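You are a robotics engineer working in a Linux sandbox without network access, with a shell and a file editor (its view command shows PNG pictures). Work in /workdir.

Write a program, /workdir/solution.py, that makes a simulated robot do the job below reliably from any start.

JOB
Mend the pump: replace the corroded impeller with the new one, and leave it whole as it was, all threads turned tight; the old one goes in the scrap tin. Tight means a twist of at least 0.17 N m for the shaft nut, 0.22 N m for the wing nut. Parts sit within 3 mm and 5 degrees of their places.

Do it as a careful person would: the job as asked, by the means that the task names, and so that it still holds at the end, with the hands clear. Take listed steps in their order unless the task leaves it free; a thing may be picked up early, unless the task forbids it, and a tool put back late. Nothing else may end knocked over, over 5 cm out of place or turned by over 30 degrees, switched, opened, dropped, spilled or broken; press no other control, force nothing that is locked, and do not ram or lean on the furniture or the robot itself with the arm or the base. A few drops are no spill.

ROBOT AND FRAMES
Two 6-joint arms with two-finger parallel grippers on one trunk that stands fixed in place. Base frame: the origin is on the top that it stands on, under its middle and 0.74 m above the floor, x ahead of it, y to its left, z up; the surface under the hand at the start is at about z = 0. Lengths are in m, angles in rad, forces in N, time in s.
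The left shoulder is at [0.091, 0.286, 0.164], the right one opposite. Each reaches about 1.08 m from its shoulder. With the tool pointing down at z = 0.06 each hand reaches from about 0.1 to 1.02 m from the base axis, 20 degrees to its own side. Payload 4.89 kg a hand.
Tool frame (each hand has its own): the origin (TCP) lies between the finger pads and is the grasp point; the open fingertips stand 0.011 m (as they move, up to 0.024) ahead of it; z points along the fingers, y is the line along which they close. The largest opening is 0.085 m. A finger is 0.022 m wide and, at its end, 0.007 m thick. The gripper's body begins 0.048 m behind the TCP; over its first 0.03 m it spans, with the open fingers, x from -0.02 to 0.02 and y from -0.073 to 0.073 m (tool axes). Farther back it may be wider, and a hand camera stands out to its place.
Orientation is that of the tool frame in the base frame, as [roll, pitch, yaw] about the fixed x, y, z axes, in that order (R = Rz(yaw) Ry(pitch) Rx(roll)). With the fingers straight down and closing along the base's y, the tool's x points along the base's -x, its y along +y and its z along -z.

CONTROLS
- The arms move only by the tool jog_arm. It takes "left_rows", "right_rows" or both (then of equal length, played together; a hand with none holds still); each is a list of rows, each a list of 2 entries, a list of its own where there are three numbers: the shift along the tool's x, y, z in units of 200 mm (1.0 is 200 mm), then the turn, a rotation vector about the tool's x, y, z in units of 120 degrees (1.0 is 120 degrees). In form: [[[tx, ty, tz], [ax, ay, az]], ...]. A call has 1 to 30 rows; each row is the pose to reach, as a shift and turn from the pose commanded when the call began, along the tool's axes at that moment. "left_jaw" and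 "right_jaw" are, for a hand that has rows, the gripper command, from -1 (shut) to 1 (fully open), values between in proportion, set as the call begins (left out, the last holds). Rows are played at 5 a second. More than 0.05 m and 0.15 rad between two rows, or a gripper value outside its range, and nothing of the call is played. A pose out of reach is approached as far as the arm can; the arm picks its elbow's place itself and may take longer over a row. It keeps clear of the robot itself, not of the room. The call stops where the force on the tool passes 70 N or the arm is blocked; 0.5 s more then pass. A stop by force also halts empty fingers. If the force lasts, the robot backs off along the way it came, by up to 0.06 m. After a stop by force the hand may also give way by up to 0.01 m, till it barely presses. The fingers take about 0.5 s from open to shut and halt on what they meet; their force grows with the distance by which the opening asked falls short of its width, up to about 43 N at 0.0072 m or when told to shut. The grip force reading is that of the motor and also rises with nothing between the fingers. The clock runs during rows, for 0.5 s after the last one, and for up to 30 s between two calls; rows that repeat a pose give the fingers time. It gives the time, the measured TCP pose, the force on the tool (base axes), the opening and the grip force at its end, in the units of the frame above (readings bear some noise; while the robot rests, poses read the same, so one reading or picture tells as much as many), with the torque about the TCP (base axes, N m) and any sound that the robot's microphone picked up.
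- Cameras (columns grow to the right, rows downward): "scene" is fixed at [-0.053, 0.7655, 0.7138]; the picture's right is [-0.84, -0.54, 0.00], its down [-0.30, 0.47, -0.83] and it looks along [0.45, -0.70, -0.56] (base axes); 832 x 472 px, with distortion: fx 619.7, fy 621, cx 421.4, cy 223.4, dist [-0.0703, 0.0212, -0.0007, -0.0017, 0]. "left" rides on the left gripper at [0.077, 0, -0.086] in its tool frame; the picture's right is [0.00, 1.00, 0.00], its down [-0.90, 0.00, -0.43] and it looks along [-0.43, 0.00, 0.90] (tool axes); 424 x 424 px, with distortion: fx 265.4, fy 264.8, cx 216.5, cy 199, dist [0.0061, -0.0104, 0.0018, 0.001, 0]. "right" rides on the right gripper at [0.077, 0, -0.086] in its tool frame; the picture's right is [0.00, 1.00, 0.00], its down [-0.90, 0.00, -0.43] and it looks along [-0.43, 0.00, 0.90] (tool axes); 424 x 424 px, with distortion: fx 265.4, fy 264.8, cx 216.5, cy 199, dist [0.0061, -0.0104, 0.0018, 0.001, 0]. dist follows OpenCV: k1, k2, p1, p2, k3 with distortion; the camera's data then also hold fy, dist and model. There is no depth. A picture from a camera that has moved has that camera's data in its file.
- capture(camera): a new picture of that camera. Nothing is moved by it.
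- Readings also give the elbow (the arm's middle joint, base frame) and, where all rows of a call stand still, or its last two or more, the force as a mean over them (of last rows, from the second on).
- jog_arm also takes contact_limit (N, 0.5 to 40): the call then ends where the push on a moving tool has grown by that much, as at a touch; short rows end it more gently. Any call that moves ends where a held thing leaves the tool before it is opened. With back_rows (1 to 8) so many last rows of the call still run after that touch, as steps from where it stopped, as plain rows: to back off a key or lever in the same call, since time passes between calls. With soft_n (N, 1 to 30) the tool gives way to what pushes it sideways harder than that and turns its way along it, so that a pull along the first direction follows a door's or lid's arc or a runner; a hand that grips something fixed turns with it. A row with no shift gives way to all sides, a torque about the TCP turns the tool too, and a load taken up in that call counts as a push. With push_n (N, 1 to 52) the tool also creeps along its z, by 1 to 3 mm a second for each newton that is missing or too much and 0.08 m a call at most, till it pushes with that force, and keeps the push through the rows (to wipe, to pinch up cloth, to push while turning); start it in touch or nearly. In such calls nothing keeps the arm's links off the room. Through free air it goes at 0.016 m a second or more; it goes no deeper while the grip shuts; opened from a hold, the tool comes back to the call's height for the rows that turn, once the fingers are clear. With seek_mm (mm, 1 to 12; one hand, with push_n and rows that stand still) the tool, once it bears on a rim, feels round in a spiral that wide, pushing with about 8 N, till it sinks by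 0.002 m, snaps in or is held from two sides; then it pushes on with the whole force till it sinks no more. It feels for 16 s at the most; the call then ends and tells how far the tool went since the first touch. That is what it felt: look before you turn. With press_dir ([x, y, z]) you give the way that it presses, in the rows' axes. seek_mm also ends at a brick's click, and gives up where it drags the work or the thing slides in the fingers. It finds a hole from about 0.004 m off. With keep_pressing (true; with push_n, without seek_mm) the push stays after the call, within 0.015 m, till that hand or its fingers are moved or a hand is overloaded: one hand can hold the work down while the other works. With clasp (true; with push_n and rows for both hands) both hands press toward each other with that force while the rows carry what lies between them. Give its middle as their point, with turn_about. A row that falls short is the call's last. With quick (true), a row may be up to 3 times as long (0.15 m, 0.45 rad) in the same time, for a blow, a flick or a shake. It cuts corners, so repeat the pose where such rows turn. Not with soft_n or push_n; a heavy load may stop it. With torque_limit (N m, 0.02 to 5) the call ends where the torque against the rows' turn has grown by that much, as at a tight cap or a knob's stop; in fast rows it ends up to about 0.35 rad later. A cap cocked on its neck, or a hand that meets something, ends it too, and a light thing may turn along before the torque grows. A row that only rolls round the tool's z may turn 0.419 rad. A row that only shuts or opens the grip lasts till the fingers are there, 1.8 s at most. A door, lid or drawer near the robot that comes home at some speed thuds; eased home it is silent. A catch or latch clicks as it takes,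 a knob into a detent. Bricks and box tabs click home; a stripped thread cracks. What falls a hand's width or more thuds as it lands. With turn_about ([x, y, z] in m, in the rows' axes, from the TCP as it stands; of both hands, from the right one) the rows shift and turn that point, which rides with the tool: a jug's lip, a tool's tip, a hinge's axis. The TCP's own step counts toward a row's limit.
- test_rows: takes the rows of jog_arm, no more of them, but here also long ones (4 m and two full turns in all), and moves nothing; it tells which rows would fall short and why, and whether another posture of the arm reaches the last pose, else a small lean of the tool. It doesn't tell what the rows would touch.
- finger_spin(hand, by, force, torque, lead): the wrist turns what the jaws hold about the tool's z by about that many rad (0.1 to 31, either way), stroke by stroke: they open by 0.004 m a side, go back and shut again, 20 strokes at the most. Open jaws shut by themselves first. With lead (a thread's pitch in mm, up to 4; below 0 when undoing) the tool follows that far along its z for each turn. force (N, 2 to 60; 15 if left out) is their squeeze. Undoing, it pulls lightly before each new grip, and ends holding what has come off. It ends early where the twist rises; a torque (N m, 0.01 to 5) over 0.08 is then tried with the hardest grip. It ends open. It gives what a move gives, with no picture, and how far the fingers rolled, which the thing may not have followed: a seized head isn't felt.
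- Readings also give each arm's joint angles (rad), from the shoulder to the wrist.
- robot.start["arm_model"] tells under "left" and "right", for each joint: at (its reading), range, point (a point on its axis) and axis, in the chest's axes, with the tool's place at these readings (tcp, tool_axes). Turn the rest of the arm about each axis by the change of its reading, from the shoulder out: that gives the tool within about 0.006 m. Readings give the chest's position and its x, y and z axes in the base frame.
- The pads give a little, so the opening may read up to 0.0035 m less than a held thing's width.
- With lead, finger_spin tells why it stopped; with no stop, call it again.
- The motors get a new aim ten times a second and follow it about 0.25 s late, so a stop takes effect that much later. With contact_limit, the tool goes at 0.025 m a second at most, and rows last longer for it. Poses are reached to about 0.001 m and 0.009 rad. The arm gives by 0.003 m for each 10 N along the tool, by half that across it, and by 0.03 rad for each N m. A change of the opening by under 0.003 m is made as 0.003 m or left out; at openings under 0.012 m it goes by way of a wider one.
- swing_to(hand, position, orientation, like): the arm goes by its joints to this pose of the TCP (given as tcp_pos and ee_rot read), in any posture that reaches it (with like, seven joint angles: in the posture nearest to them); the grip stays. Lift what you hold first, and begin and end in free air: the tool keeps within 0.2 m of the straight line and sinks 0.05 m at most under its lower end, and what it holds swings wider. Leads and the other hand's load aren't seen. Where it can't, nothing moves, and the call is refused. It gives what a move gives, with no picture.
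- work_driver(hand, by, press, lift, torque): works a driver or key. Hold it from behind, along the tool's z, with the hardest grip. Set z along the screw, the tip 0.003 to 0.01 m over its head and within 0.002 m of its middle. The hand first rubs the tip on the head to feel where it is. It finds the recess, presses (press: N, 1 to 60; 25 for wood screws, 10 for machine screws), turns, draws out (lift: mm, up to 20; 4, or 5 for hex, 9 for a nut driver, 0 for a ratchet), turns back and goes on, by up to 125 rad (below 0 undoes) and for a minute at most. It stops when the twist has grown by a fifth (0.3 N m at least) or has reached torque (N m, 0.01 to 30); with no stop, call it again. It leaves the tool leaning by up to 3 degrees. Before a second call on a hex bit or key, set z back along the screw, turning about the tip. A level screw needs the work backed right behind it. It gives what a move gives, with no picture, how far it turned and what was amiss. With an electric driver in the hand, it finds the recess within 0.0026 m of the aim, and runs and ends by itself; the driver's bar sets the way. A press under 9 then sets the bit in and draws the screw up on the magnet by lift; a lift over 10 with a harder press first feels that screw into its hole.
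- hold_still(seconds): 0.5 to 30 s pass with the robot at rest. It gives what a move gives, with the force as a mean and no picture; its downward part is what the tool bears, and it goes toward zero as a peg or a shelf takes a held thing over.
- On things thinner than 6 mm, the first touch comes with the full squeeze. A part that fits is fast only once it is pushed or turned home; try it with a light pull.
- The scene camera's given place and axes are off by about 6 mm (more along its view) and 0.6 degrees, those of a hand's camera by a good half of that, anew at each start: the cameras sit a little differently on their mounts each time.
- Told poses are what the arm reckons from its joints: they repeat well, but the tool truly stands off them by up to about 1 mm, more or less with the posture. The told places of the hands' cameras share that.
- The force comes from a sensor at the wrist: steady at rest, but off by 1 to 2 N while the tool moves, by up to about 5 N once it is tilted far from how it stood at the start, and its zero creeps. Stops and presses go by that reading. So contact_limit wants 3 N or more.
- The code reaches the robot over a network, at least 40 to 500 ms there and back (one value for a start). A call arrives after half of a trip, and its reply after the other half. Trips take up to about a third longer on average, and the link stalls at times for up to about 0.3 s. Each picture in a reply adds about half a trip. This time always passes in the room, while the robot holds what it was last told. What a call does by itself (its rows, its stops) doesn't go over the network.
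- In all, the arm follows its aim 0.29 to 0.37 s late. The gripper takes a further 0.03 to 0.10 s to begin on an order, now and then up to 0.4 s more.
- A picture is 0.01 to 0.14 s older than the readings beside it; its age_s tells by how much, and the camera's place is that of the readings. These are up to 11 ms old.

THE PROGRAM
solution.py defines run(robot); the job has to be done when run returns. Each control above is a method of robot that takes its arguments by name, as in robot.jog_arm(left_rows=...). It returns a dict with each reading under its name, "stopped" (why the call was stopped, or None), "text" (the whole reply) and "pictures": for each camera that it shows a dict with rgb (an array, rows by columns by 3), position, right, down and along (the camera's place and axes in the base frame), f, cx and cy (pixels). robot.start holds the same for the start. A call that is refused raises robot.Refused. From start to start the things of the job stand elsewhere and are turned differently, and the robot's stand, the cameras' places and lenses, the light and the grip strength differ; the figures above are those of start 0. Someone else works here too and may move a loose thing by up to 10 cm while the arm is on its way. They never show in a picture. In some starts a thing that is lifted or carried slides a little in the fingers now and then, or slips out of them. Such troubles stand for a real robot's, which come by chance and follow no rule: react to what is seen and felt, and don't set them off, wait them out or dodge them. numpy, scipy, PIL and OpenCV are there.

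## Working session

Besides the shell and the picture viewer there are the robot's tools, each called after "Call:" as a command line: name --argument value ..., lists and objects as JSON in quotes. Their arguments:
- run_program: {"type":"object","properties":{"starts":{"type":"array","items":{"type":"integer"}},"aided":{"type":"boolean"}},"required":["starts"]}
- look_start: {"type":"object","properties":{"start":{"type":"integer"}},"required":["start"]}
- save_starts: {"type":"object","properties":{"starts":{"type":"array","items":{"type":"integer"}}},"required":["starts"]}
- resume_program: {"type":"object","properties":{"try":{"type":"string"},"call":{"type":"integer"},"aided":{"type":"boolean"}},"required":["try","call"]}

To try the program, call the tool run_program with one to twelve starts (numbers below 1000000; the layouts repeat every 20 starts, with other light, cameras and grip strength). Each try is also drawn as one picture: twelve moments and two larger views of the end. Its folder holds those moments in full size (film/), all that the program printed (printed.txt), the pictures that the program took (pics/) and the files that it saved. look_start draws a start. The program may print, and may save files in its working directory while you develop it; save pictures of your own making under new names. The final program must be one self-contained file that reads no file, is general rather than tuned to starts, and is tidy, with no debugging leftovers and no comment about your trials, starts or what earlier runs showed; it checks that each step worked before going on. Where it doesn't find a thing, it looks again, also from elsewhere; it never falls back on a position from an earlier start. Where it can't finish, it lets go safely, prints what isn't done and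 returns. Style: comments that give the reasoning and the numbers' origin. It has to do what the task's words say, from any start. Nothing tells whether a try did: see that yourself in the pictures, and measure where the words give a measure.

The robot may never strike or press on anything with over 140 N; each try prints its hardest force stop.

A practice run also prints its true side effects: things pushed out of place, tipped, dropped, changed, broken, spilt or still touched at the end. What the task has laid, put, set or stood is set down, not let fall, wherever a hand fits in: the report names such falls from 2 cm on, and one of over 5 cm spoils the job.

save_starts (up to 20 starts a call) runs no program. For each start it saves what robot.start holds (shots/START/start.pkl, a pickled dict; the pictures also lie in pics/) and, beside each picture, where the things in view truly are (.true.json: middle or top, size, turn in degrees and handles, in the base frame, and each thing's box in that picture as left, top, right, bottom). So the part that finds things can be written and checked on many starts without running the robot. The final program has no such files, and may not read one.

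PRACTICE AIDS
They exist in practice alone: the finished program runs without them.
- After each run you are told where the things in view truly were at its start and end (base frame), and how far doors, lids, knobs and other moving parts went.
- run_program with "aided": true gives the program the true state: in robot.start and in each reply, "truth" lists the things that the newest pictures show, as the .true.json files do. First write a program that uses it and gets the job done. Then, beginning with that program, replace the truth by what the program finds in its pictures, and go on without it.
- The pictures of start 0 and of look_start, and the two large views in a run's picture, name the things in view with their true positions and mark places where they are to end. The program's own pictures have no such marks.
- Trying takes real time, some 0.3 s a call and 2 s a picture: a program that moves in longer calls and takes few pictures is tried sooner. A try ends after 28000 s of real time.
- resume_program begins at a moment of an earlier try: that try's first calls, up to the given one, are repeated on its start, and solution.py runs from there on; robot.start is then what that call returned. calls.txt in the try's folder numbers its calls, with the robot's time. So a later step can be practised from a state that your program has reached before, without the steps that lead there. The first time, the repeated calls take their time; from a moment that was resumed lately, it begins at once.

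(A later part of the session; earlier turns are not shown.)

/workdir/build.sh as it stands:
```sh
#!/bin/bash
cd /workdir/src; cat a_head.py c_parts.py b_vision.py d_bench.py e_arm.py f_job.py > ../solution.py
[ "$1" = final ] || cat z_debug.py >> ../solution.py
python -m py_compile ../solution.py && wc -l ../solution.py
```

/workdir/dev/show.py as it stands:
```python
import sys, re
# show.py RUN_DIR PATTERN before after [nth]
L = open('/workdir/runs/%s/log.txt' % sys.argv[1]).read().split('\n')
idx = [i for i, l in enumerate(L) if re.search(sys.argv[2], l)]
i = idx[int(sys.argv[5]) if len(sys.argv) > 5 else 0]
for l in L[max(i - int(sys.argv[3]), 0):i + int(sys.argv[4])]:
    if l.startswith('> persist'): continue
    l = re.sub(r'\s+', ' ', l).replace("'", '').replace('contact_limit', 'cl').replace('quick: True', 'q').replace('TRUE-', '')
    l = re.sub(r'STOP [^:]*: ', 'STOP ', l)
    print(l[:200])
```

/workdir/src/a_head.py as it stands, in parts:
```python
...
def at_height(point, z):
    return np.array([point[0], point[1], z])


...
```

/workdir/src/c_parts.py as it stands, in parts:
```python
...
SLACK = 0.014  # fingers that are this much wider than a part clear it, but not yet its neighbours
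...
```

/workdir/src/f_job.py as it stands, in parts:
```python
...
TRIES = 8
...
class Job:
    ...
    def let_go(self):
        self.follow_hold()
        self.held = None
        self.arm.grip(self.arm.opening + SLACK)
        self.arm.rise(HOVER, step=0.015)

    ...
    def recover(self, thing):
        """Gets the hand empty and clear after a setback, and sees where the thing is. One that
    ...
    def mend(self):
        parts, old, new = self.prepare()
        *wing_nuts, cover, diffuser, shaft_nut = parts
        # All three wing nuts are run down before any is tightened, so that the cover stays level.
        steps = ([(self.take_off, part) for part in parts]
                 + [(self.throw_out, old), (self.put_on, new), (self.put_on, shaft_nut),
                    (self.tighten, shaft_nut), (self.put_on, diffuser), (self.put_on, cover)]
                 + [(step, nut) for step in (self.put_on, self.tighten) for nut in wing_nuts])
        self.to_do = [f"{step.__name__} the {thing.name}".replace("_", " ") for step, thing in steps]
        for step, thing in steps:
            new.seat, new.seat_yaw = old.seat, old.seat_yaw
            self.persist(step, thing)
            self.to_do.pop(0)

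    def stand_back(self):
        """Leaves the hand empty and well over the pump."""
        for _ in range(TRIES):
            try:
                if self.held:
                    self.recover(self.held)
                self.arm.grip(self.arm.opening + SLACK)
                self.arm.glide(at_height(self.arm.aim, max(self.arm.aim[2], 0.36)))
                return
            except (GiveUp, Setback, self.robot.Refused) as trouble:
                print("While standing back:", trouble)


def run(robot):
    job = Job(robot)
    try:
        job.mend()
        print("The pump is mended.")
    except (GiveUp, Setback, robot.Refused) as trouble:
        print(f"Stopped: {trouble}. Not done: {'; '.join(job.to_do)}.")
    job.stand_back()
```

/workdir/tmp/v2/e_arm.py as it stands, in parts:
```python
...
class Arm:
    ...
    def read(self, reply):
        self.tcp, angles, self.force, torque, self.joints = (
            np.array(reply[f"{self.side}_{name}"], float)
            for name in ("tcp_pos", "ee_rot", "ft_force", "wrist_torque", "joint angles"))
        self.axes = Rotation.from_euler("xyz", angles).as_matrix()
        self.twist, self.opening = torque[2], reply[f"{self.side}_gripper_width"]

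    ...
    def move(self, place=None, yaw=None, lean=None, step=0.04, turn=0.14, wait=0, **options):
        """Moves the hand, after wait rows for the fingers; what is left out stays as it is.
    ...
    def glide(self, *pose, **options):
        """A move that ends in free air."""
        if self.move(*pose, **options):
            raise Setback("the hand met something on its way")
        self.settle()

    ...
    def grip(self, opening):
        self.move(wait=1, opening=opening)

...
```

```bash
cd /workdir; sed -n 262,378p src/f_job.py; awk 'length>100{print FILENAME": "FNR": "length}' src/[a-f]*.py
```

```text
        gap = np.min(gaps + [apart(caps, self.pump) - 0.062], 0) - 0.065
        return min(planes[gap < 0.015], default=planes[-1])

    def free_spot(self, thing):
        """A place for the thing on bare bench, near the pump but with room round it, where the
        upright hand can set it down and take it again. The map errs on the safe side, so on a
        crowded bench the barest margin will do."""
        arm, kind, spots = self.arm, thing.kind, self.bench.spots.reshape(-1, 3)
        reach = apart(spots, arm.base)
        gap = self.bench.gap(np.c_[spots, np.full(len(spots), kind.radius)][:, None],
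                             self.posts(thing))
        usable = self.in_reach(spots) & (spots[:, 0] > 0)
        cramped = spots[:, 0] < arm.base[0] + 0.12  # between the arms' bases
        # Room to spare, also up to the limits of reach, lets it be taken even if someone moves it.
        # The nuts need it most: the larger parts keep the hand's room free by their own size.
        spare = np.min([gap, reach - NEAREST, (self.swing - arm.plane(spots)) * reach + 0.04], 0)
        wanted = 0.1 if kind in THREADS else 0.03
        cost = apart(spots, self.pump) - 8 * np.minimum(spare, wanted) + 0.3 * cramped
        for margin in (0.012, 0.006, 0.0):
            fitting = usable & (gap > margin + 0.003)
            for spot in spots[fitting][np.argsort(cost[fitting])]:
                poses = [(spot + kind.grip * UP, yaw, 0.0, kind.opening)
                         for yaw in np.arange(-PI, PI, PI / 6)]
                if self.roomiest(poses, thing)[1] > margin:
                    return spot
        raise GiveUp(f"there is no room for the {thing.name}")

    # ---- taking and leaving

    @staticmethod
    def grip_place(thing, yaw=0.0, lean=0.0):
        """Where the TCP grips a thing. One corner of a slanting fingertip dips, so the thing is
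        taken nearer to that corner, which is kept as high as a square fingertip would be."""
        tip, up, axes = fingertip(thing.kind.width), thing.axes[:, 2], hand_axes(yaw, lean)
        slant = -up @ axes[:, 0]
        aside = 0.01 * slant
        dip = (0.011 - abs(aside)) * abs(slant)
        return thing.place + (thing.kind.grip - tip + dip) * up - axes @ [aside, 0, tip]

    def grips(self, thing):
        """The poses in which the hand can take a loose thing. The fingers close square to its
        axis and follow most of its tilt, and the wrist has the range to turn it back as it sat."""
        up, step = thing.axes[:, 2], PI / 2 if thing.kind is WING_NUT else PI / 12
        slant = max(0.62 - np.hypot(*thing.tilt), 0.2)
        return [(self.grip_place(thing, yaw, lean), yaw, lean, thing.width(yaw) + SLACK)
                for yaw in thing.yaw + step * np.arange(-3 * PI // step, 3 * PI // step)
                if abs(up @ heading(yaw + PI / 2)) < 0.1
                and abs(self.mating_turn(thing, yaw)) < ROLL - 0.3
                for lean in LEANS if -up @ hand_axes(yaw, lean)[:, 2] > np.cos(slant)]

    def grasp(self, thing, yaw, lean=0.0):
        """From over the thing, feels its way down, shuts the fingers and sees that they have it."""
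        arm, place = self.arm, self.grip_place(thing, yaw, lean)
        arm.glide(at_height(place, arm.aim[2]), yaw, lean)
        arm.glide(place, step=0.005, contact_limit=6)
        arm.grip(0.0)
        if abs(arm.opening - thing.width(yaw)) > 0.004 or not self.see(thing, [self.look()], 0.005):
            raise Setback(f"the fingers did not close on the {thing.name}")

    def note_hold(self, thing):
        """The fingers centre what they hold along the line on which they close."""
        arm, self.held = self.arm, thing
        self.hold = arm.axes.T @ thing.axes, (thing.place - arm.tcp) @ arm.axes * [1, 0, 1]

    def follow_hold(self):
        """Notes where the held thing is now; it is only ever looked at or left upright."""
        self.held.place = self.arm.tcp + self.arm.axes @ self.hold[1]
        self.held.yaw, self.held.tilt = yaw_of(self.arm.axes @ self.hold[0]), (0.0, 0.0)

    def still_held(self):
        return self.held and self.arm.opening > self.held.kind.width / 2

    def check_hold(self):
        """Measures how the thing sits in the fingers. One picture can't tell a slide along them
        from one across, so after more than a slight one the thing has to be taken anew."""
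        thing, was = self.held, self.hold[1]
        self.follow_hold()
        seen = self.see(thing, [self.look()], 0.006)
        self.note_hold(thing)
        if not seen or np.linalg.norm(self.hold[1] - was) > 0.0015:
            raise Setback(f"the {thing.name} has slid in the fingers")

    def let_go(self):
        self.follow_hold()
        self.held = None
        self.arm.grip(self.arm.opening + SLACK)
        self.arm.rise(HOVER, step=0.015)

    def pick_up(self, thing):
        """Takes a loose thing. It is looked at last from just over it, since it may have been
        moved while the hand was on its way. A pose that fails is not tried again."""
        for _ in range(TRIES):
            pose, _ = self.roomiest(self.grips(thing), thing)
            if pose is None:
                raise GiveUp(f"the {thing.name} is out of reach")
            place, yaw, lean, opening = pose
            was, was_yaw = thing.place, thing.yaw
            try:
                self.travel(place + HOVER * UP, yaw, lean, opening)
                if not self.see(thing, [self.look()]):
                    self.find(thing)
                elif apart(was, thing.place) < 0.004 and abs(thing.yaw - was_yaw) < 0.15:
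                    self.grasp(thing, yaw + thing.yaw - was_yaw, lean)
                    self.note_hold(thing)
                    self.arm.rise(HOVER, step=0.015)
                    return
            except Setback:
                if not self.held:
                    self.blocked.append((place, yaw, lean))
                raise
        raise Setback(f"the {thing.name} does not stay in its place")

    def set_down(self, place, floor):
        """Lowers the held thing till it rests, and lets go. The last 12 mm are slow, since it may
        have slid that far down the fingers."""
        arm, thing = self.arm, self.held
        if not arm.move(place + 0.012 * UP, step=0.005, contact_limit=4):
src/f_job.py: 664: 101
```

```bash
cd /workdir; python - <<'E'
p='src/f_job.py'; s=open(p).read()
s=s.replace('''        self.to_do = [f"{step.__name__} the {thing.name}".replace("_", " ") for step, thing in steps]
''','''        self.to_do = [f"{step.__name__.replace('_', ' ')} the {part.name}" for step, part in steps]
''')
old=s[s.index('    def stand_back(self):'):s.index('def run(robot):')]
new='''    def stand_back(self):
        """Leaves the hand empty and well over the pump. A thing for which no place is found is
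        at last lowered onto whatever is under it."""
        arm = self.arm
        for tries in range(TRIES):
            try:
                if self.held and tries < TRIES / 2:
                    self.recover(self.held)
                elif self.held:
                    arm.move(at_height(arm.aim, 0.0), step=0.005, contact_limit=4)
                    self.let_go()
                arm.grip(arm.opening + SLACK)
                arm.glide(at_height(arm.aim, max(arm.aim[2], 0.36)))
                return
            except (GiveUp, Setback, self.robot.Refused) as trouble:
                print("While standing back:", trouble)


'''
s=s.replace(old,new); open(p,'w').write(s)
E
./build.sh; awk 'length>100{print FILENAME": "FNR": "length}' src/[a-f]*.py
```

```text
1415 ../solution.py
```

Call:
run_program --starts '[70,72]' --aided true

```text
start 70: the program ran to its end; ended at 1384 s after 628 calls; force stops 0; side effects: none; picture: runs/016_start70/film.png
truly, at the start (base frame, m): new impeller middle [0.358, 0.048, 0.013], turned 129.0 degrees; diffuser plate middle [0.24, 0.15, 0.162], turned -90.0 degrees; pump cover middle [0.254, 0.15, 0.181], turned -90.0 degrees; wing nut middle [0.314, 0.15, 0.174], turned -90.0 degrees; wing nut middle [0.203, 0.214, 0.174], turned -90.0 degrees; wing nut middle [0.203, 0.086, 0.174], turned -90.0 degrees; scrap tin top [0.212, -0.011, 0.004], turned -14.0 degrees; leaflet middle [0.542, -0.071, 0.133], turned -85.0 degrees
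truly, at the end (base frame, m): pump cover middle [0.254, 0.15, 0.181], turned -90.0 degrees; wing nut middle [0.314, 0.15, 0.174], turned -163.0 degrees; wing nut middle [0.203, 0.214, 0.174], turned 27.0 degrees; wing nut middle [0.203, 0.086, 0.174], turned 11.0 degrees; corroded impeller middle [0.212, -0.011, 0.017], turned 15.0 degrees; scrap tin top [0.212, -0.011, 0.004], turned -14.0 degrees; scrap tin middle [0.212, -0.011, 0.015], turned -14.0 degrees
The pump is mended.
t 1383.6 calls 628

start 72: the program ran to its end; ended at 1337 s after 569 calls; force stops 0; side effects: none; picture: runs/016_start72/film.png
truly, at the start (base frame, m): new impeller middle [0.146, -0.009, 0.013], turned 173.0 degrees; pump cover middle [0.204, 0.15, 0.181], turned -90.0 degrees; wing nut middle [0.264, 0.15, 0.174], turned -90.0 degrees; wing nut middle [0.153, 0.214, 0.174], turned -90.0 degrees; wing nut middle [0.153, 0.086, 0.174], turned -90.0 degrees; scrap tin top [0.18, -0.195, 0.004], turned -90.0 degrees; leaflet middle [0.447, -0.17, 0.133], turned -79.0 degrees
truly, at the end (base frame, m): diffuser plate middle [0.19, 0.15, 0.162], turned -90.0 degrees; pump cover middle [0.205, 0.15, 0.181], turned -90.0 degrees; wing nut middle [0.264, 0.15, 0.174], turned 15.0 degrees; wing nut middle [0.153, 0.214, 0.174], turned 20.0 degrees; wing nut middle [0.153, 0.086, 0.174], turned -5.0 degrees; corroded impeller middle [0.181, -0.196, 0.017], turned -90.0 degrees; scrap tin top [0.18, -0.195, 0.004], turned -90.0 degrees
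The pump is mended.
t 1337.1 calls 569
```

```bash
cd /workdir; python dev/events.py 016; for d in runs/016_start*; do echo $d; grep -nE '^(!!|FOUND|LOCATE)' $d/log.txt | cut -c1-200; done; python dev/tight.py 016 | cut -c1-220
```

```text
016_start70 17 carries

016_start72 14 carries

runs/016_start70
377:!! Setback: the new impeller is not held square
523:!! Setback: stopped in row 5 (left hand): the held thing left the tool; the commanded pose is now the measured one
537:LOCATE 0.87 [ 0.3501 -0.071  -0.0005] -0.00 [-0.  0.]
538:FOUND <diffuser plate [ 0.3501 -0.071   0.    ] -0.000> [-0.  0.] fitted False err [0.1 0.  0. ] tilt 0
672:!! Setback: the wing nut 2 has slid in the fingers
runs/016_start72
70  st g44.0 from 1915 to 1927: 3:28 7:36 7:23 8:9 8:12 8:6 8:15 8:28 10:45 11:38 12:36 12:15 12:15 12:7 12:6 
70  w1 g43.7 from 2019 to 2029: 0:14 0:7 0:13 0:23 0:21 0:27 0:16 0:48 2:41 6:84 9:86 
70  w2 g43.7 from 1962 to 2020: 4:10 8:15 11:15 11:13 12:10 12:14 13:16 16:16 19:22 22:19 25:20 28:30 28:28 29:19 29:28 33:35 36:18 40:21 43:60 47:28 51:43 54:53 58:94 
70  w3 g43.6 from 1972 to 2015: 4:7 8:11 12:11 16:18 16:15 16:7 16:10 17:21 19:19 22:23 24:30 24:25 25:22 26:20 29:39 32:38 36:55 39:67 43:76 
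72  st g33.5 from 1909 to 1930: 4:13 8:17 11:24 14:30 17:28 19:23 19:32 20:13 20:19 20:6 20:9 20:22 20:35 20:38 20:28 21:18 21:7 
72  w1 g33.7 from 2016 to 2025: 0:7 0:0 0:11 0:9 0:13 0:24 0:13 0:26 2:64 5:54 9:83 
72  w2 g34.0 from 1967 to 2020: 4:12 7:10 11:4 11:13 11:8 11:9 12:10 15:12 18:22 20:17 23:22 23:16 23:18 25:18 28:18 32:31 35:48 39:23 42:65 46:32 49:68 53:82 
72  w3 g33.7 from 1975 to 2024: 4:7 8:8 11:11 13:12 13:8 13:5 13:12 15:21 17:24 20:26 20:21 20:7 21:27 24:28 28:31 31:25 35:59 38:57 42:47 45:56 49:91 
```

View /workdir/runs/016_start70/film.png

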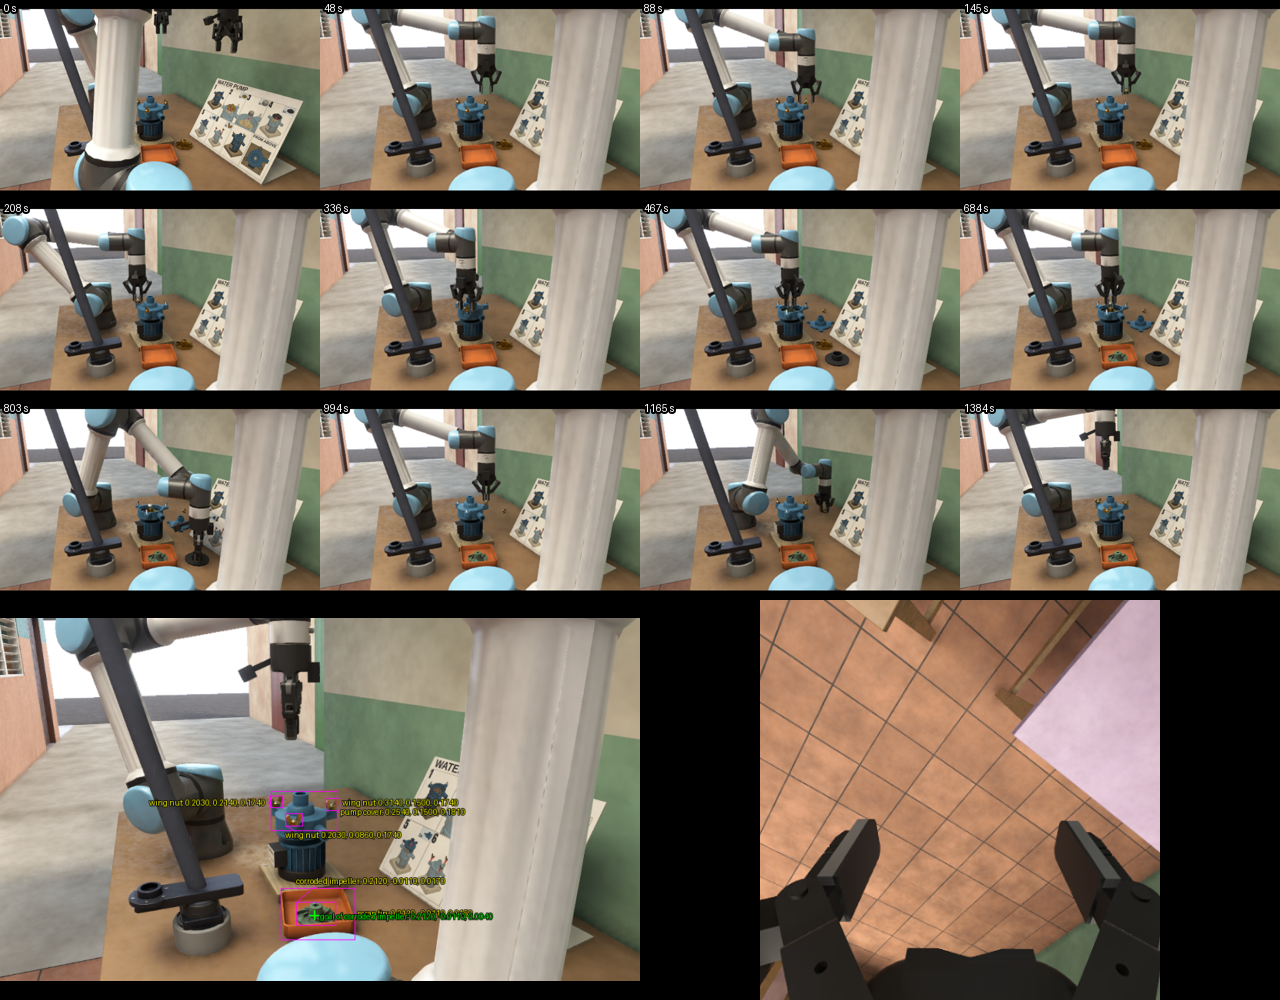

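```bash
cd /workdir; python dev/show.py 016_start70 'not held square' 14 32; echo ......; python dev/show.py 016_start70 'left the tool; the' 8 3;  echo ......; python dev/show.py 016_start70 'has slid' 18 6
```

```text
> put_on <new impeller [0.3563 0.0492 0. ] 0.664>
> pick_up <new impeller [0.3563 0.0492 0. ] 0.664>
#242 t=586.1 l r3 {} [ 0.2117 -0.0097 0.2106] y1.271 F [ 0.9 -0.2 -0.2] Tz -0.03 w 0.04 g 0.0 
#243 t=588.1 l r6 {q, jaw: -0.06} [0.3561 0.0467 0.2108] y1.449 F [ 0.2 -0.1 -0.2] Tz 0.02 w 0.04 g 0.1 
#244 t=594.0 l r25 {cl: 8} [0.3559 0.0463 0.0906] y1.449 F [0.7 0. 0. ] Tz 0.05 w 0.04 g 0.0 
#245 t=594.0 capture m-c [-0. -0.1 -0.1]
SEE new impeller True pic 245 agree 0.77 [0.3569 0.0491 0. ] 0.668 moved [ 0.7 -0.1] err [-1.1 1.1 0. ] dyaw -0.7 tilt 0
> grasp <new impeller [0.3569 0.0491 0. ] 0.668> 1.4537 0.2000
#246 t=595.5 l r2 {} [0.3571 0.0458 0.0908] y1.449 F [0.4 0.1 0. ] Tz 0.04 w 0.04 g 0.2 
#247 t=598.8 l r12 {cl: 6} [0.3565 0.0465 0.041 ] y1.458 F [0.7 0.4 0.7] Tz 0.04 w 0.04 g 0.0 
#248 t=600.4 l r3 {jaw: -1.0} [0.3564 0.0465 0.0411] y1.458 F [1.1 0.1 0.1] Tz 0.05 w 0.026 g 43.7 
#249 t=600.4 capture m-c [-0.2 0.2 0.4]
SEE new impeller True pic 249 agree 0.79 [0.3562 0.0495 0. ] 0.664 moved [-0.8 0.4] err [-0.8 0.5 0. ] dyaw -1.0 tilt 0
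#250 t=602.6 l r5 {} [0.3567 0.0468 0.0909] y1.457 F [ 0.6 0.5 -2.2] Tz 0.01 w 0.026 g 44.1 IN-HAND [ 6. -1. 40.5] tilt 0 yaw 46
!! Setback: the new impeller is not held square
> recover <new impeller [0.3562 0.0495 0. ] 0.664>
#251 t=605.8 l r12 {cl: 15} [0.3562 0.0467 0.1403] y1.457 F [ 0.9 -0.2 -2.8] Tz 0.02 w 0.026 g 43.7 IN-HAND [ 6. -0.5 40.9] tilt 0 yaw 46
> lay_down
= free_spot [0.35 0.38 0. ]
#252 t=607.2 l r3 {} [0.3561 0.0467 0.2204] y1.457 F [ 0.4 0. -2.2] Tz -0.01 w 0.026 g 44.0 IN-HAND [ 6. -0.6 41. ] tilt 0 yaw 46
#253 t=610.3 l r11 {} [0.3498 0.3771 0.2202] y1.458 F [ 0.6 -0.7 -2.5] Tz 0.02 w 0.026 g 43.6 IN-HAND [ 5.1 -0.8 40. ] tilt 0 yaw 45
#254 t=612.1 l r5 {} [0.349 0.3763 0.0913] y1.457 F [ 0.6 0.3 -1.9] Tz 0.02 w 0.026 g 43.7 IN-HAND [ 5.4 -0.6 40. ] tilt 0 yaw 45
> set_down [0.3497 0.377 0.0411] 0.0000
#255 t=614.8 l r9 {cl: 4} [0.3499 0.3774 0.0534] y1.457 F [ 0.3 0.6 -1.7] Tz 0.03 w 0.026 g 44.1 IN-HAND [ 5.7 -0.7 41.1] tilt 0 yaw 46
#256 t=617.6 l r15 {cl: 3} [0.3499 0.377 0.0409] y1.457 F [ 0.6 -0.4 -1.5] Tz 0.02 w 0.026 g 43.5 STOP the force on the tool changed by as muc IN-HAND [ 6.2 -0.8 40.5] tilt 0 yaw 46
> let_go
#257 t=619.0 l r3 {jaw: -0.06} [0.35 0.377 0.041] y1.457 F [ 0.8 -0.5 0.5] Tz 0.03 w 0.0404 g 0.2 
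#258 t=620.9 l r5 {} [0.3499 0.3769 0.0907] y1.457 F [ 0.7 0.1 -0.4] Tz 0.0 w 0.0404 g 0.0 
#259 t=620.9 capture m-c [ 0. -0.1 -0.2]
SEE new impeller True pic 259 agree 0.80 [0.3503 0.3797 0. ] 0.664 moved [ 0. -0.2] err [-0.7 0.7 0. ] dyaw -1.0 tilt 0
> put_on <new impeller [0.3503 0.3797 0. ] 0.664>
> pick_up <new impeller [0.3503 0.3797 0. ] 0.664>
#260 t=622.8 l r4 {q, jaw: -0.06} [0.3503 0.3797 0.0904] y1.449 F [ 0.5 -0.2 0.3] Tz -0.02 w 0.0404 g 0.0 
#261 t=624.0 l r2 {} [0.3502 0.3798 0.0895] y1.449 F [ 0.6 -0.4 0.1] Tz 0.0 w 0.0404 g 0.1 
#262 t=624.0 capture m-c [-0.1 0.1 0.5]
SEE new impeller True pic 262 agree 0.84 [0.3501 0.3794 0. ] 0.667 moved [-0.3 -0.3] err [-0.9 0.4 0. ] dyaw -0.8 tilt 0
> grasp <new impeller [0.3501 0.3794 0. ] 0.667> 1.4526 0.0000
#263 t=625.6 l r2 {} [0.3502 0.3798 0.0895] y1.449 F [ 0.3 -0.4 0. ] Tz 0.0 w 0.0404 g 0.0 
#264 t=628.8 l r12 {cl: 6} [0.3507 0.3794 0.0388] y1.449 F [ 0.2 -0.3 0.6] Tz 0.02 w 0.0404 g 0.1 
#265 t=630.3 l r3 {jaw: -1.0} [0.3503 0.3793 0.0389] y1.449 F [ 0.6 -0.1 0. ] Tz 0.0 w 0.026 g 43.6 
#266 t=630.3 capture m-c [ 0.2 -0.1 -0.1]
SEE new impeller True pic 266 agree 0.79 [0.3503 0.3799 0. ] 0.668 moved [0.3 0.5] err [-0.7 0.9 0. ] dyaw -0.7 tilt 0
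#267 t=632.4 l r5 {} [0.3496 0.3791 0.0889] y1.449 F [-0.1 0.5 -2.7] Tz -0.03 w 0.026 g 43.4 IN-HAND [-0.1 -0.3 38.9] tilt 0 yaw 46
> insert <new impeller [0.3503 0.3799 0. ] 0.668>
#268 t=634.5 l r6 {} [0.3497 0.3795 0.2507] y1.449 F [ 0.9 0.2 -2.2] Tz -0.03 w 0.026 g 43.8 IN-HAND [-0.7 -0.2 38.7] tilt 0 yaw 46
#269 t=638.9 l r18 {} [0.239 0.1517 0.2517] y-0.789 F [ 0.8 0.1 -1.7] Tz 0.0 w 0.026 g 43.8 IN-HAND [-1.1 0.4 39.7] tilt 1 yaw 45
......
#345 t=797.9 capture m-c [-0.3 0.2 -0.1]
SEE diffuser plate True pic 345 agree 0.88 [ 0.3507 -0.0708 0. ] -0.002 moved [-0.1 -0.3] err [-0.3 0.2 0. ] dyaw -0.1 tilt 0
> grasp <diffuser plate [ 0.3507 -0.0708 0. ] -0.002> -0.5260 0.0000
#346 t=799.4 l r2 {} [ 0.3505 -0.0704 0.0832] y-0.529 F [0.5 0.2 0. ] Tz 0.0 w 0.0564 g 0.1 
#347 t=802.6 l r12 {cl: 6} [ 0.3504 -0.0713 0.0334] y-0.529 F [ 0.5 -0.5 0.2] Tz 0.02 w 0.0564 g 0.0 
#348 t=804.3 l r3 {jaw: -1.0} [ 0.3507 -0.0709 0.0336] y-0.531 F [ 0. -0.3 3.7] Tz 0.02 w 0.042 g 43.6 
#349 t=804.3 capture m-c [-0. -0.1 0.6]
SEE diffuser plate True pic 349 agree 0.80 [ 0.3511 -0.0712 0. ] -0.002 moved [ 0.4 -0.3] err [ 0.1 -0.2 0. ] dyaw -0.1 tilt 0
#350 t=806.4 l r5 {} [ 0.3501 -0.0705 0.0831] y-0.529 F [ 0.1 -0.1 -0.3] Tz -0.01 w 0.0 g 33.6 STOP the held thing left the tool; the comman IN-HAND [-0.3 -0.6 83.1] tilt 0 yaw -60
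!! Setback: stopped in row 5 (left hand): the held thing left the tool; the commanded pose is now the measured one
> recover <diffuser plate [ 0.3511 -0.0712 0. ] -0.002>
......
#436 t=1006.6 l r12 {q, jaw: -0.25} [ 0.2397 -0.2095 0.2378] y1.727 F [ 0.6 -0.6 -0.2] Tz -0.01 w 0.032 g 0.1 
#437 t=1008.6 l r6 {} [ 0.241 -0.2091 0.0752] y1.727 F [ 0.3 -0.4 -0.1] Tz 0.02 w 0.032 g 0.1 
#438 t=1008.6 capture m-c [ 0.7 0.6 -0.3]
SEE wing nut 2 True pic 438 agree 0.62 [ 0.2401 -0.2095 0. ] 1.732 moved [-0.2 0.1] err [-0.9 0.5 0. ] dyaw 0.3 tilt 0
> grasp <wing nut 2 [ 0.2401 -0.2095 0. ] 1.732> 1.7323 0.0000
#439 t=1010.1 l r2 {} [ 0.2407 -0.2102 0.0755] y1.727 F [ 0.4 -0.2 0.3] Tz 0.01 w 0.032 g 0.1 
#440 t=1013.4 l r12 {cl: 6} [ 0.2399 -0.2099 0.0258] y1.735 F [ 0.5 -0.2 -0.2] Tz 0.02 w 0.032 g 0.1 
#441 t=1014.8 l r3 {jaw: -1.0} [ 0.2399 -0.2099 0.0259] y1.735 F [ 0.6 -0.3 0.9] Tz -0.01 w 0.0179 g 43.7 
#442 t=1014.8 capture m-c [-0.2 -0.4 0.4]
SEE wing nut 2 True pic 442 agree 0.64 [ 0.2398 -0.2093 0. ] 1.731 moved [-0.4 0.3] err [-1.2 0.7 0. ] dyaw 0.2 tilt 0
#443 t=1016.9 l r5 {} [ 0.2401 -0.2091 0.075 ] y1.735 F [ 0.1 -0.2 -1. ] Tz 0.0 w 0.0179 g 43.8 IN-HAND [ 0.1 -0.9 30. ] tilt 1 yaw 1
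> insert <wing nut 2 [ 0.2398 -0.2093 0. ] 1.731>
#444 t=1019.0 l r6 {} [ 0.2402 -0.2094 0.2455] y1.735 F [ 0.3 0. -1. ] Tz -0.01 w 0.0179 g 43.9 IN-HAND [ 0.8 -0.7 29.5] tilt 1 yaw 1
#445 t=1022.4 l r13 {} [0.2028 0.2143 0.2446] y1.166 F [ 0.6 -0.6 -0.5] Tz -0.02 w 0.0179 g 44.0 IN-HAND [ 0.1 -0.3 28.6] tilt 1 yaw 0
#446 t=1023.6 l r2 {} [0.203 0.2143 0.225 ] y1.166 F [ 0.5 -0.2 0.1] Tz 0.03 w 0.0179 g 43.5 IN-HAND [ 0.2 -0.1 29. ] tilt 1 yaw 0
> check_hold
#447 t=1023.6 capture m-c [ 0.7 0.4 -0.9]
SEE wing nut 2 True pic 447 agree 0.50 [0.2021 0.2122 0.1991] 1.176 moved [-1.1 -2.7] err [-0.9 -1.8 3.1] dyaw 0.4 tilt 1
!! Setback: the wing nut 2 has slid in the fingers
> recover <wing nut 2 [0.2021 0.2122 0.1991] 1.176>
#448 t=1027.0 l r11 {cl: 15} [0.2025 0.2144 0.2749] y1.166 F [ 0.1 -0.3 -0.5] Tz -0.01 w 0.0179 g 43.6 IN-HAND [ 0.1 -0.7 28.9] tilt 1 yaw 0
> lay_down
= free_spot [0.44 0.26 0. ]
#449 t=1029.6 l r9 {} [0.4421 0.2621 0.275 ] y0.906 F [ 0.2 -0.2 -0.5] Tz 0.01 w 0.0179 g 43.2 IN-HAND [-0.5 -0.6 29. ] tilt 1 yaw 0
```

Call:
run_program --starts '[61,65,71,78,79,60,63,66,68,74,75,77]' --aided true

```text
start 61: the program ran to its end; ended at 1477 s after 595 calls; force stops 0; side effects: none; picture: runs/017_start61/film.png
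truly, at the start (base frame, m): new impeller middle [0.191, -0.122, 0.013], turned 19.0 degrees; diffuser plate middle [0.24, 0.05, 0.162], turned -90.0 degrees; pump cover middle [0.254, 0.05, 0.181], turned -90.0 degrees; shaft nut middle [0.24, 0.05, 0.165], turned -90.0 degrees; wing nut middle [0.314, 0.05, 0.174], turned -90.0 degrees; wing nut middle [0.203, 0.114, 0.174], turned -90.0 degrees; wing nut middle [0.203, -0.014, 0.174], turned -90.0 degrees; scrap tin top [0.23, -0.295, 0.004], turned -90.0 degrees; leaflet middle [0.452, -0.285, 0.133], turned -79.0 degrees
truly, at the end (base frame, m): diffuser plate middle [0.24, 0.05, 0.162], turned -90.0 degrees; pump cover middle [0.255, 0.05, 0.181], turned -90.0 degrees; wing nut middle [0.314, 0.05, 0.174], turned -179.0 degrees; wing nut middle [0.203, 0.114, 0.174], turned 8.0 degrees; wing nut middle [0.203, -0.014, 0.174], turned -6.0 degrees; corroded impeller middle [0.231, -0.295, 0.017], turned 132.0 degrees; scrap tin top [0.23, -0.295, 0.004], turned -90.0 degrees
The pump is mended.
t 1477.1 calls 595

start 65: the program ran to its end; ended at 1207 s after 593 calls; force stops 0; side effects: none; picture: runs/017_start65/film.png
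truly, at the start (base frame, m): new impeller middle [0.203, 0.252, 0.013], turned -41.0 degrees; pump cover middle [0.254, 0.1, 0.181], turned -90.0 degrees; wing nut middle [0.314, 0.1, 0.174], turned -90.0 degrees; wing nut middle [0.203, 0.164, 0.174], turned -90.0 degrees; wing nut middle [0.203, 0.036, 0.174], turned -90.0 degrees; scrap tin top [0.289, -0.088, 0.004], turned -35.0 degrees; leaflet middle [0.504, -0.194, 0.133], turned -87.0 degrees; scrap tin middle [0.289, -0.088, 0.015], turned -35.0 degrees
truly, at the end (base frame, m): diffuser plate middle [0.24, 0.101, 0.162], turned -88.0 degrees; pump cover middle [0.255, 0.1, 0.181], turned -90.0 degrees; wing nut middle [0.314, 0.1, 0.174], turned -166.0 degrees; wing nut middle [0.203, 0.164, 0.174], turned 16.0 degrees; wing nut middle [0.203, 0.036, 0.174], turned -3.0 degrees; corroded impeller middle [0.289, -0.089, 0.017], turned 15.0 degrees; scrap tin top [0.289, -0.088, 0.004], turned -35.0 degrees; scrap tin middle [0.289, -0.088, 0.015], turned -35.0 degrees
The pump is mended.
t 1207.5 calls 593

start 71: the program ran to its end; ended at 1461 s after 590 calls; force stops 0; side effects: none; picture: runs/017_start71/film.png
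truly, at the start (base frame, m): new impeller middle [0.019, 0.112, 0.013], turned -23.0 degrees; diffuser plate middle [0.24, 0.2, 0.162], turned -90.0 degrees; pump cover middle [0.254, 0.2, 0.181], turned -90.0 degrees; shaft nut middle [0.24, 0.2, 0.165], turned -90.0 degrees; wing nut middle [0.314, 0.2, 0.174], turned -90.0 degrees; wing nut middle [0.203, 0.264, 0.174], turned -90.0 degrees; wing nut middle [0.203, 0.136, 0.174], turned -90.0 degrees; scrap tin top [0.226, -0.023, 0.004], turned 179.0 degrees; leaflet middle [0.475, 0.076, 0.133], turned -93.0 degrees
truly, at the end (base frame, m): pump cover middle [0.254, 0.2, 0.181], turned -90.0 degrees; wing nut middle [0.203, 0.264, 0.174], turned 40.0 degrees; wing nut middle [0.203, 0.136, 0.174], turned -157.0 degrees; corroded impeller middle [0.229, -0.023, 0.017], turned -90.0 degrees; scrap tin top [0.226, -0.023, 0.004], turned 179.0 degrees; scrap tin middle [0.226, -0.023, 0.015], turned 179.0 degrees; leaflet middle [0.475, 0.076, 0.133], turned -93.0 degrees
The pump is mended.
t 1461.0 calls 590

start 78: the program ran to its end; ended at 1339 s after 570 calls; force stops 0; side effects: none; picture: runs/017_start78/film.png
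truly, at the start (base frame, m): diffuser plate middle [0.29, 0.15, 0.162], turned -90.0 degrees; pump cover middle [0.304, 0.15, 0.181], turned -90.0 degrees; shaft nut middle [0.29, 0.15, 0.165], turned -90.0 degrees; wing nut middle [0.364, 0.15, 0.174], turned -90.0 degrees; wing nut middle [0.253, 0.214, 0.174], turned -90.0 degrees; wing nut middle [0.253, 0.086, 0.174], turned -90.0 degrees; scrap tin top [0.28, -0.195, 0.004], turned -90.0 degrees; leaflet middle [0.533, 0.03, 0.133], turned -91.0 degrees
truly, at the end (base frame, m): pump cover middle [0.304, 0.151, 0.181], turned -90.0 degrees; wing nut middle [0.364, 0.15, 0.174], turned -156.0 degrees; wing nut middle [0.253, 0.214, 0.174], turned 23.0 degrees; wing nut middle [0.253, 0.086, 0.174], turned 13.0 degrees; corroded impeller middle [0.28, -0.195, 0.017], turned -90.0 degrees; scrap tin top [0.28, -0.195, 0.004], turned -90.0 degrees; leaflet middle [0.533, 0.03, 0.133], turned -91.0 degrees
The pump is mended.
t 1338.5 calls 570

start 79: the program ran to its end; ended at 1296 s after 572 calls; force stops 0; side effects: none; picture: runs/017_start79/film.png
truly, at the start (base frame, m): new impeller middle [0.126, -0.012, 0.013], turned 150.0 degrees; pump cover middle [0.204, 0.15, 0.181], turned -90.0 degrees; shaft nut middle [0.19, 0.15, 0.165], turned -90.0 degrees; wing nut middle [0.264, 0.15, 0.174], turned -90.0 degrees; wing nut middle [0.153, 0.214, 0.174], turned -90.0 degrees; wing nut middle [0.153, 0.086, 0.174], turned -90.0 degrees; leaflet middle [0.463, -0.124, 0.133], turned -82.0 degrees
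truly, at the end (base frame, m): diffuser plate middle [0.19, 0.15, 0.162], turned -90.0 degrees; pump cover middle [0.204, 0.151, 0.181], turned -90.0 degrees; wing nut middle [0.264, 0.15, 0.174], turned 14.0 degrees; wing nut middle [0.153, 0.214, 0.174], turned 21.0 degrees; wing nut middle [0.153, 0.086, 0.174], turned 174.0 degrees; corroded impeller middle [0.183, -0.194, 0.017], turned -106.0 degrees; scrap tin top [0.18, -0.195, 0.004], turned -90.0 degrees
The pump is mended.
t 1296.3 calls 572

start 60: the program ran to its end; ended at 1317 s after 609 calls; force stops 0; side effects: none; picture: runs/017_start60/film.png
truly, at the start (base frame, m): new impeller middle [0.264, -0.03, 0.013], turned 110.0 degrees; diffuser plate middle [0.29, 0.15, 0.162], turned -90.0 degrees; pump cover middle [0.304, 0.15, 0.181], turned -90.0 degrees; shaft nut middle [0.29, 0.15, 0.165], turned -90.0 degrees; wing nut middle [0.364, 0.15, 0.174], turned -90.0 degrees; wing nut middle [0.253, 0.214, 0.174], turned -90.0 degrees; wing nut middle [0.253, 0.086, 0.174], turned -90.0 degrees; scrap tin top [0.28, -0.195, 0.004], turned -90.0 degrees; leaflet middle [0.531, -0.176, 0.133], turned -106.0 degrees
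truly, at the end (base frame, m): new impeller middle [0.263, -0.03, 0.013], turned 114.0 degrees; pump cover middle [0.305, 0.15, 0.181], turned -90.0 degrees; wing nut middle [0.364, 0.15, 0.174], turned -158.0 degrees; wing nut middle [0.253, 0.214, 0.174], turned 30.0 degrees; wing nut middle [0.253, 0.086, 0.174], turned -171.0 degrees; scrap tin top [0.28, -0.195, 0.004], turned -90.0 degrees
The pump is mended.
t 1317.2 calls 609

start 63: the program ran to its end; ended at 1174 s after 571 calls; force stops 0; side effects: none; picture: runs/017_start63/film.png
truly, at the start (base frame, m): new impeller middle [0.137, -0.023, 0.013], turned 155.0 degrees; diffuser plate middle [0.29, 0.15, 0.162], turned -90.0 degrees; pump cover middle [0.304, 0.15, 0.181], turned -90.0 degrees; shaft nut middle [0.29, 0.15, 0.165], turned -90.0 degrees; wing nut middle [0.364, 0.15, 0.174], turned -90.0 degrees; wing nut middle [0.253, 0.214, 0.174], turned -90.0 degrees; wing nut middle [0.253, 0.086, 0.174], turned -90.0 degrees; scrap tin top [0.28, -0.195, 0.004], turned -90.0 degrees; leaflet middle [0.586, -0.143, 0.133], turned -95.0 degrees
truly, at the end (base frame, m): diffuser plate middle [0.29, 0.15, 0.162], turned -90.0 degrees; pump cover middle [0.304, 0.15, 0.181], turned -90.0 degrees; wing nut middle [0.364, 0.15, 0.174], turned -160.0 degrees; wing nut middle [0.253, 0.214, 0.174], turned 30.0 degrees; wing nut middle [0.253, 0.086, 0.174], turned -172.0 degrees; corroded impeller middle [0.279, -0.195, 0.017], turned -90.0 degrees; scrap tin top [0.28, -0.195, 0.004], turned -90.0 degrees
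The pump is mended.
t 1173.7 calls 571

start 66: the program ran to its end; ended at 1366 s after 655 calls; force stops 0; side effects: none; picture: runs/017_start66/film.png
truly, at the start (base frame, m): new impeller middle [0.316, -0.064, 0.013], turned 142.0 degrees; diffuser plate middle [0.29, 0.1, 0.162], turned -90.0 degrees; pump cover middle [0.304, 0.1, 0.181], turned -90.0 degrees; shaft nut middle [0.29, 0.1, 0.165], turned -90.0 degrees; wing nut middle [0.364, 0.1, 0.174], turned -90.0 degrees; wing nut middle [0.253, 0.164, 0.174], turned -90.0 degrees; wing nut middle [0.253, 0.036, 0.174], turned -90.0 degrees; scrap tin top [0.28, -0.245, 0.004], turned -90.0 degrees; leaflet middle [0.543, -0.056, 0.133], turned -101.0 degrees
truly, at the end (base frame, m): diffuser plate middle [0.29, 0.101, 0.162], turned -90.0 degrees; pump cover middle [0.304, 0.1, 0.181], turned -90.0 degrees; wing nut middle [0.364, 0.1, 0.174], turned -148.0 degrees; wing nut middle [0.253, 0.164, 0.174], turned 20.0 degrees; wing nut middle [0.253, 0.036, 0.174], turned -7.0 degrees; corroded impeller middle [0.279, -0.245, 0.017], turned -91.0 degrees; scrap tin top [0.28, -0.245, 0.004], turned -90.0 degrees; leaflet middle [0.543, -0.056, 0.133], turned -101.0 degrees
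The pump is mended.
t 1366.2 calls 655

start 68: the program ran to its end; ended at 1353 s after 598 calls; force stops 0; side effects: none; picture: runs/017_start68/film.png
truly, at the start (base frame, m): new impeller middle [0.301, -0.103, 0.013], turned -66.0 degrees; diffuser plate middle [0.29, 0.1, 0.162], turned -90.0 degrees; pump cover middle [0.304, 0.1, 0.181], turned -90.0 degrees; shaft nut middle [0.29, 0.1, 0.165], turned -90.0 degrees; wing nut middle [0.364, 0.1, 0.174], turned -90.0 degrees; wing nut middle [0.253, 0.164, 0.174], turned -90.0 degrees; wing nut middle [0.253, 0.036, 0.174], turned -90.0 degrees; scrap tin top [0.151, -0.061, 0.004], turned 97.0 degrees; leaflet middle [0.565, -0.03, 0.133], turned -74.0 degrees
truly, at the end (base frame, m): diffuser plate middle [0.29, 0.1, 0.162], turned -86.0 degrees; pump cover middle [0.304, 0.1, 0.181], turned -90.0 degrees; wing nut middle [0.364, 0.1, 0.174], turned 14.0 degrees; wing nut middle [0.253, 0.164, 0.174], turned 20.0 degrees; wing nut middle [0.253, 0.036, 0.174], turned 2.0 degrees; corroded impeller middle [0.152, -0.06, 0.017], turned -135.0 degrees; scrap tin top [0.151, -0.061, 0.004], turned 97.0 degrees; scrap tin middle [0.151, -0.061, 0.015], turned 97.0 degrees; leaflet middle [0.565, -0.03, 0.133], turned -74.0 degrees
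The pump is mended.
t 1353.1 calls 598

start 74: the program ran to its end; ended at 847 s after 410 calls; force stops 0; side effects: none; picture: runs/017_start74/film.png
truly, at the start (base frame, m): new impeller middle [0.395, 0.25, 0.013], turned -32.0 degrees; diffuser plate middle [0.34, 0.1, 0.162], turned -90.0 degrees; pump cover middle [0.354, 0.1, 0.181], turned -90.0 degrees; shaft nut middle [0.34, 0.1, 0.165], turned -90.0 degrees; wing nut middle [0.414, 0.1, 0.174], turned -90.0 degrees; wing nut middle [0.303, 0.164, 0.174], turned -90.0 degrees; wing nut middle [0.303, 0.036, 0.174], turned -90.0 degrees; scrap tin top [0.291, -0.165, 0.004], turned -9.0 degrees; leaflet middle [0.511, -0.245, 0.133], turned -83.0 degrees; scrap tin middle [0.291, -0.165, 0.015], turned -9.0 degrees
truly, at the end (base frame, m): new impeller middle [0.34, 0.1, 0.144], turned 0.0 degrees; diffuser plate middle [0.18, 0.1, 0.014], turned -90.0 degrees; pump cover middle [0.56, 0.112, 0.026], turned -93.0 degrees; wing nut middle [0.521, 0.349, 0.011], turned 63.0 degrees; corroded impeller middle [0.34, 0.239, 0.013], turned 42.0 degrees; scrap tin top [0.291, -0.165, 0.004], turned -10.0 degrees
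Stopped: the shaft nut found no level place to rest. Not done: put on the shaft nut; tighten the shaft nut; put on the diffuser plate; put on the cover; put on the wing nut 1; put on the wing nut 2; put on the wing nut 3; tighten the wing nut 1; tighten the wing nut 2; tighten the wing nut 3.
While standing back: the shaft nut found no level place to rest
While standing back: the shaft nut found no level place to rest
While standing back: the shaft nut found no level place to rest
While standing back: the shaft nut found no level place to rest
t 847.3 calls 410

start 75: the program ran to its end; ended at 1275 s after 575 calls; force stops 0; side effects: none; picture: runs/017_start75/film.png
truly, at the start (base frame, m): new impeller middle [0.135, -0.048, 0.013], turned 169.0 degrees; diffuser plate middle [0.29, 0.1, 0.162], turned -90.0 degrees; pump cover middle [0.304, 0.1, 0.181], turned -90.0 degrees; shaft nut middle [0.29, 0.1, 0.165], turned -90.0 degrees; wing nut middle [0.364, 0.1, 0.174], turned -90.0 degrees; wing nut middle [0.253, 0.164, 0.174], turned -90.0 degrees; wing nut middle [0.253, 0.036, 0.174], turned -90.0 degrees; scrap tin top [0.298, -0.143, 0.004], turned 76.0 degrees; leaflet middle [0.524, -0.223, 0.133], turned -81.0 degrees
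truly, at the end (base frame, m): diffuser plate middle [0.29, 0.1, 0.162], turned -90.0 degrees; pump cover middle [0.305, 0.1, 0.181], turned -90.0 degrees; wing nut middle [0.364, 0.1, 0.174], turned -166.0 degrees; wing nut middle [0.253, 0.164, 0.174], turned 19.0 degrees; wing nut middle [0.253, 0.036, 0.174], turned -175.0 degrees; corroded impeller middle [0.299, -0.143, 0.017], turned -90.0 degrees; scrap tin top [0.298, -0.143, 0.004], turned 76.0 degrees; scrap tin middle [0.298, -0.143, 0.015], turned 76.0 degrees
The pump is mended.
t 1274.8 calls 575

start 77: the program ran to its end; ended at 1186 s after 568 calls; force stops 0; side effects: none; picture: runs/017_start77/film.png
truly, at the start (base frame, m): new impeller middle [0.207, -0.032, 0.013], turned -124.0 degrees; diffuser plate middle [0.29, 0.15, 0.162], turned -90.0 degrees; pump cover middle [0.304, 0.15, 0.181], turned -90.0 degrees; shaft nut middle [0.29, 0.15, 0.165], turned -90.0 degrees; wing nut middle [0.364, 0.15, 0.174], turned -90.0 degrees; wing nut middle [0.253, 0.214, 0.174], turned -90.0 degrees; wing nut middle [0.253, 0.086, 0.174], turned -90.0 degrees; scrap tin top [0.28, -0.195, 0.004], turned -90.0 degrees; leaflet middle [0.56, -0.046, 0.133], turned -82.0 degrees
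truly, at the end (base frame, m): pump cover middle [0.305, 0.15, 0.181], turned -90.0 degrees; shaft nut middle [0.29, 0.15, 0.165], turned 123.0 degrees; wing nut middle [0.364, 0.15, 0.174], turned -162.0 degrees; wing nut middle [0.253, 0.214, 0.174], turned 53.0 degrees; wing nut middle [0.253, 0.086, 0.174], turned 12.0 degrees; corroded impeller middle [0.279, -0.195, 0.017], turned -90.0 degrees; scrap tin top [0.28, -0.195, 0.004], turned -90.0 degrees; leaflet middle [0.56, -0.046, 0.133], turned -82.0 degrees
The pump is mended.
t 1186.0 calls 568
```

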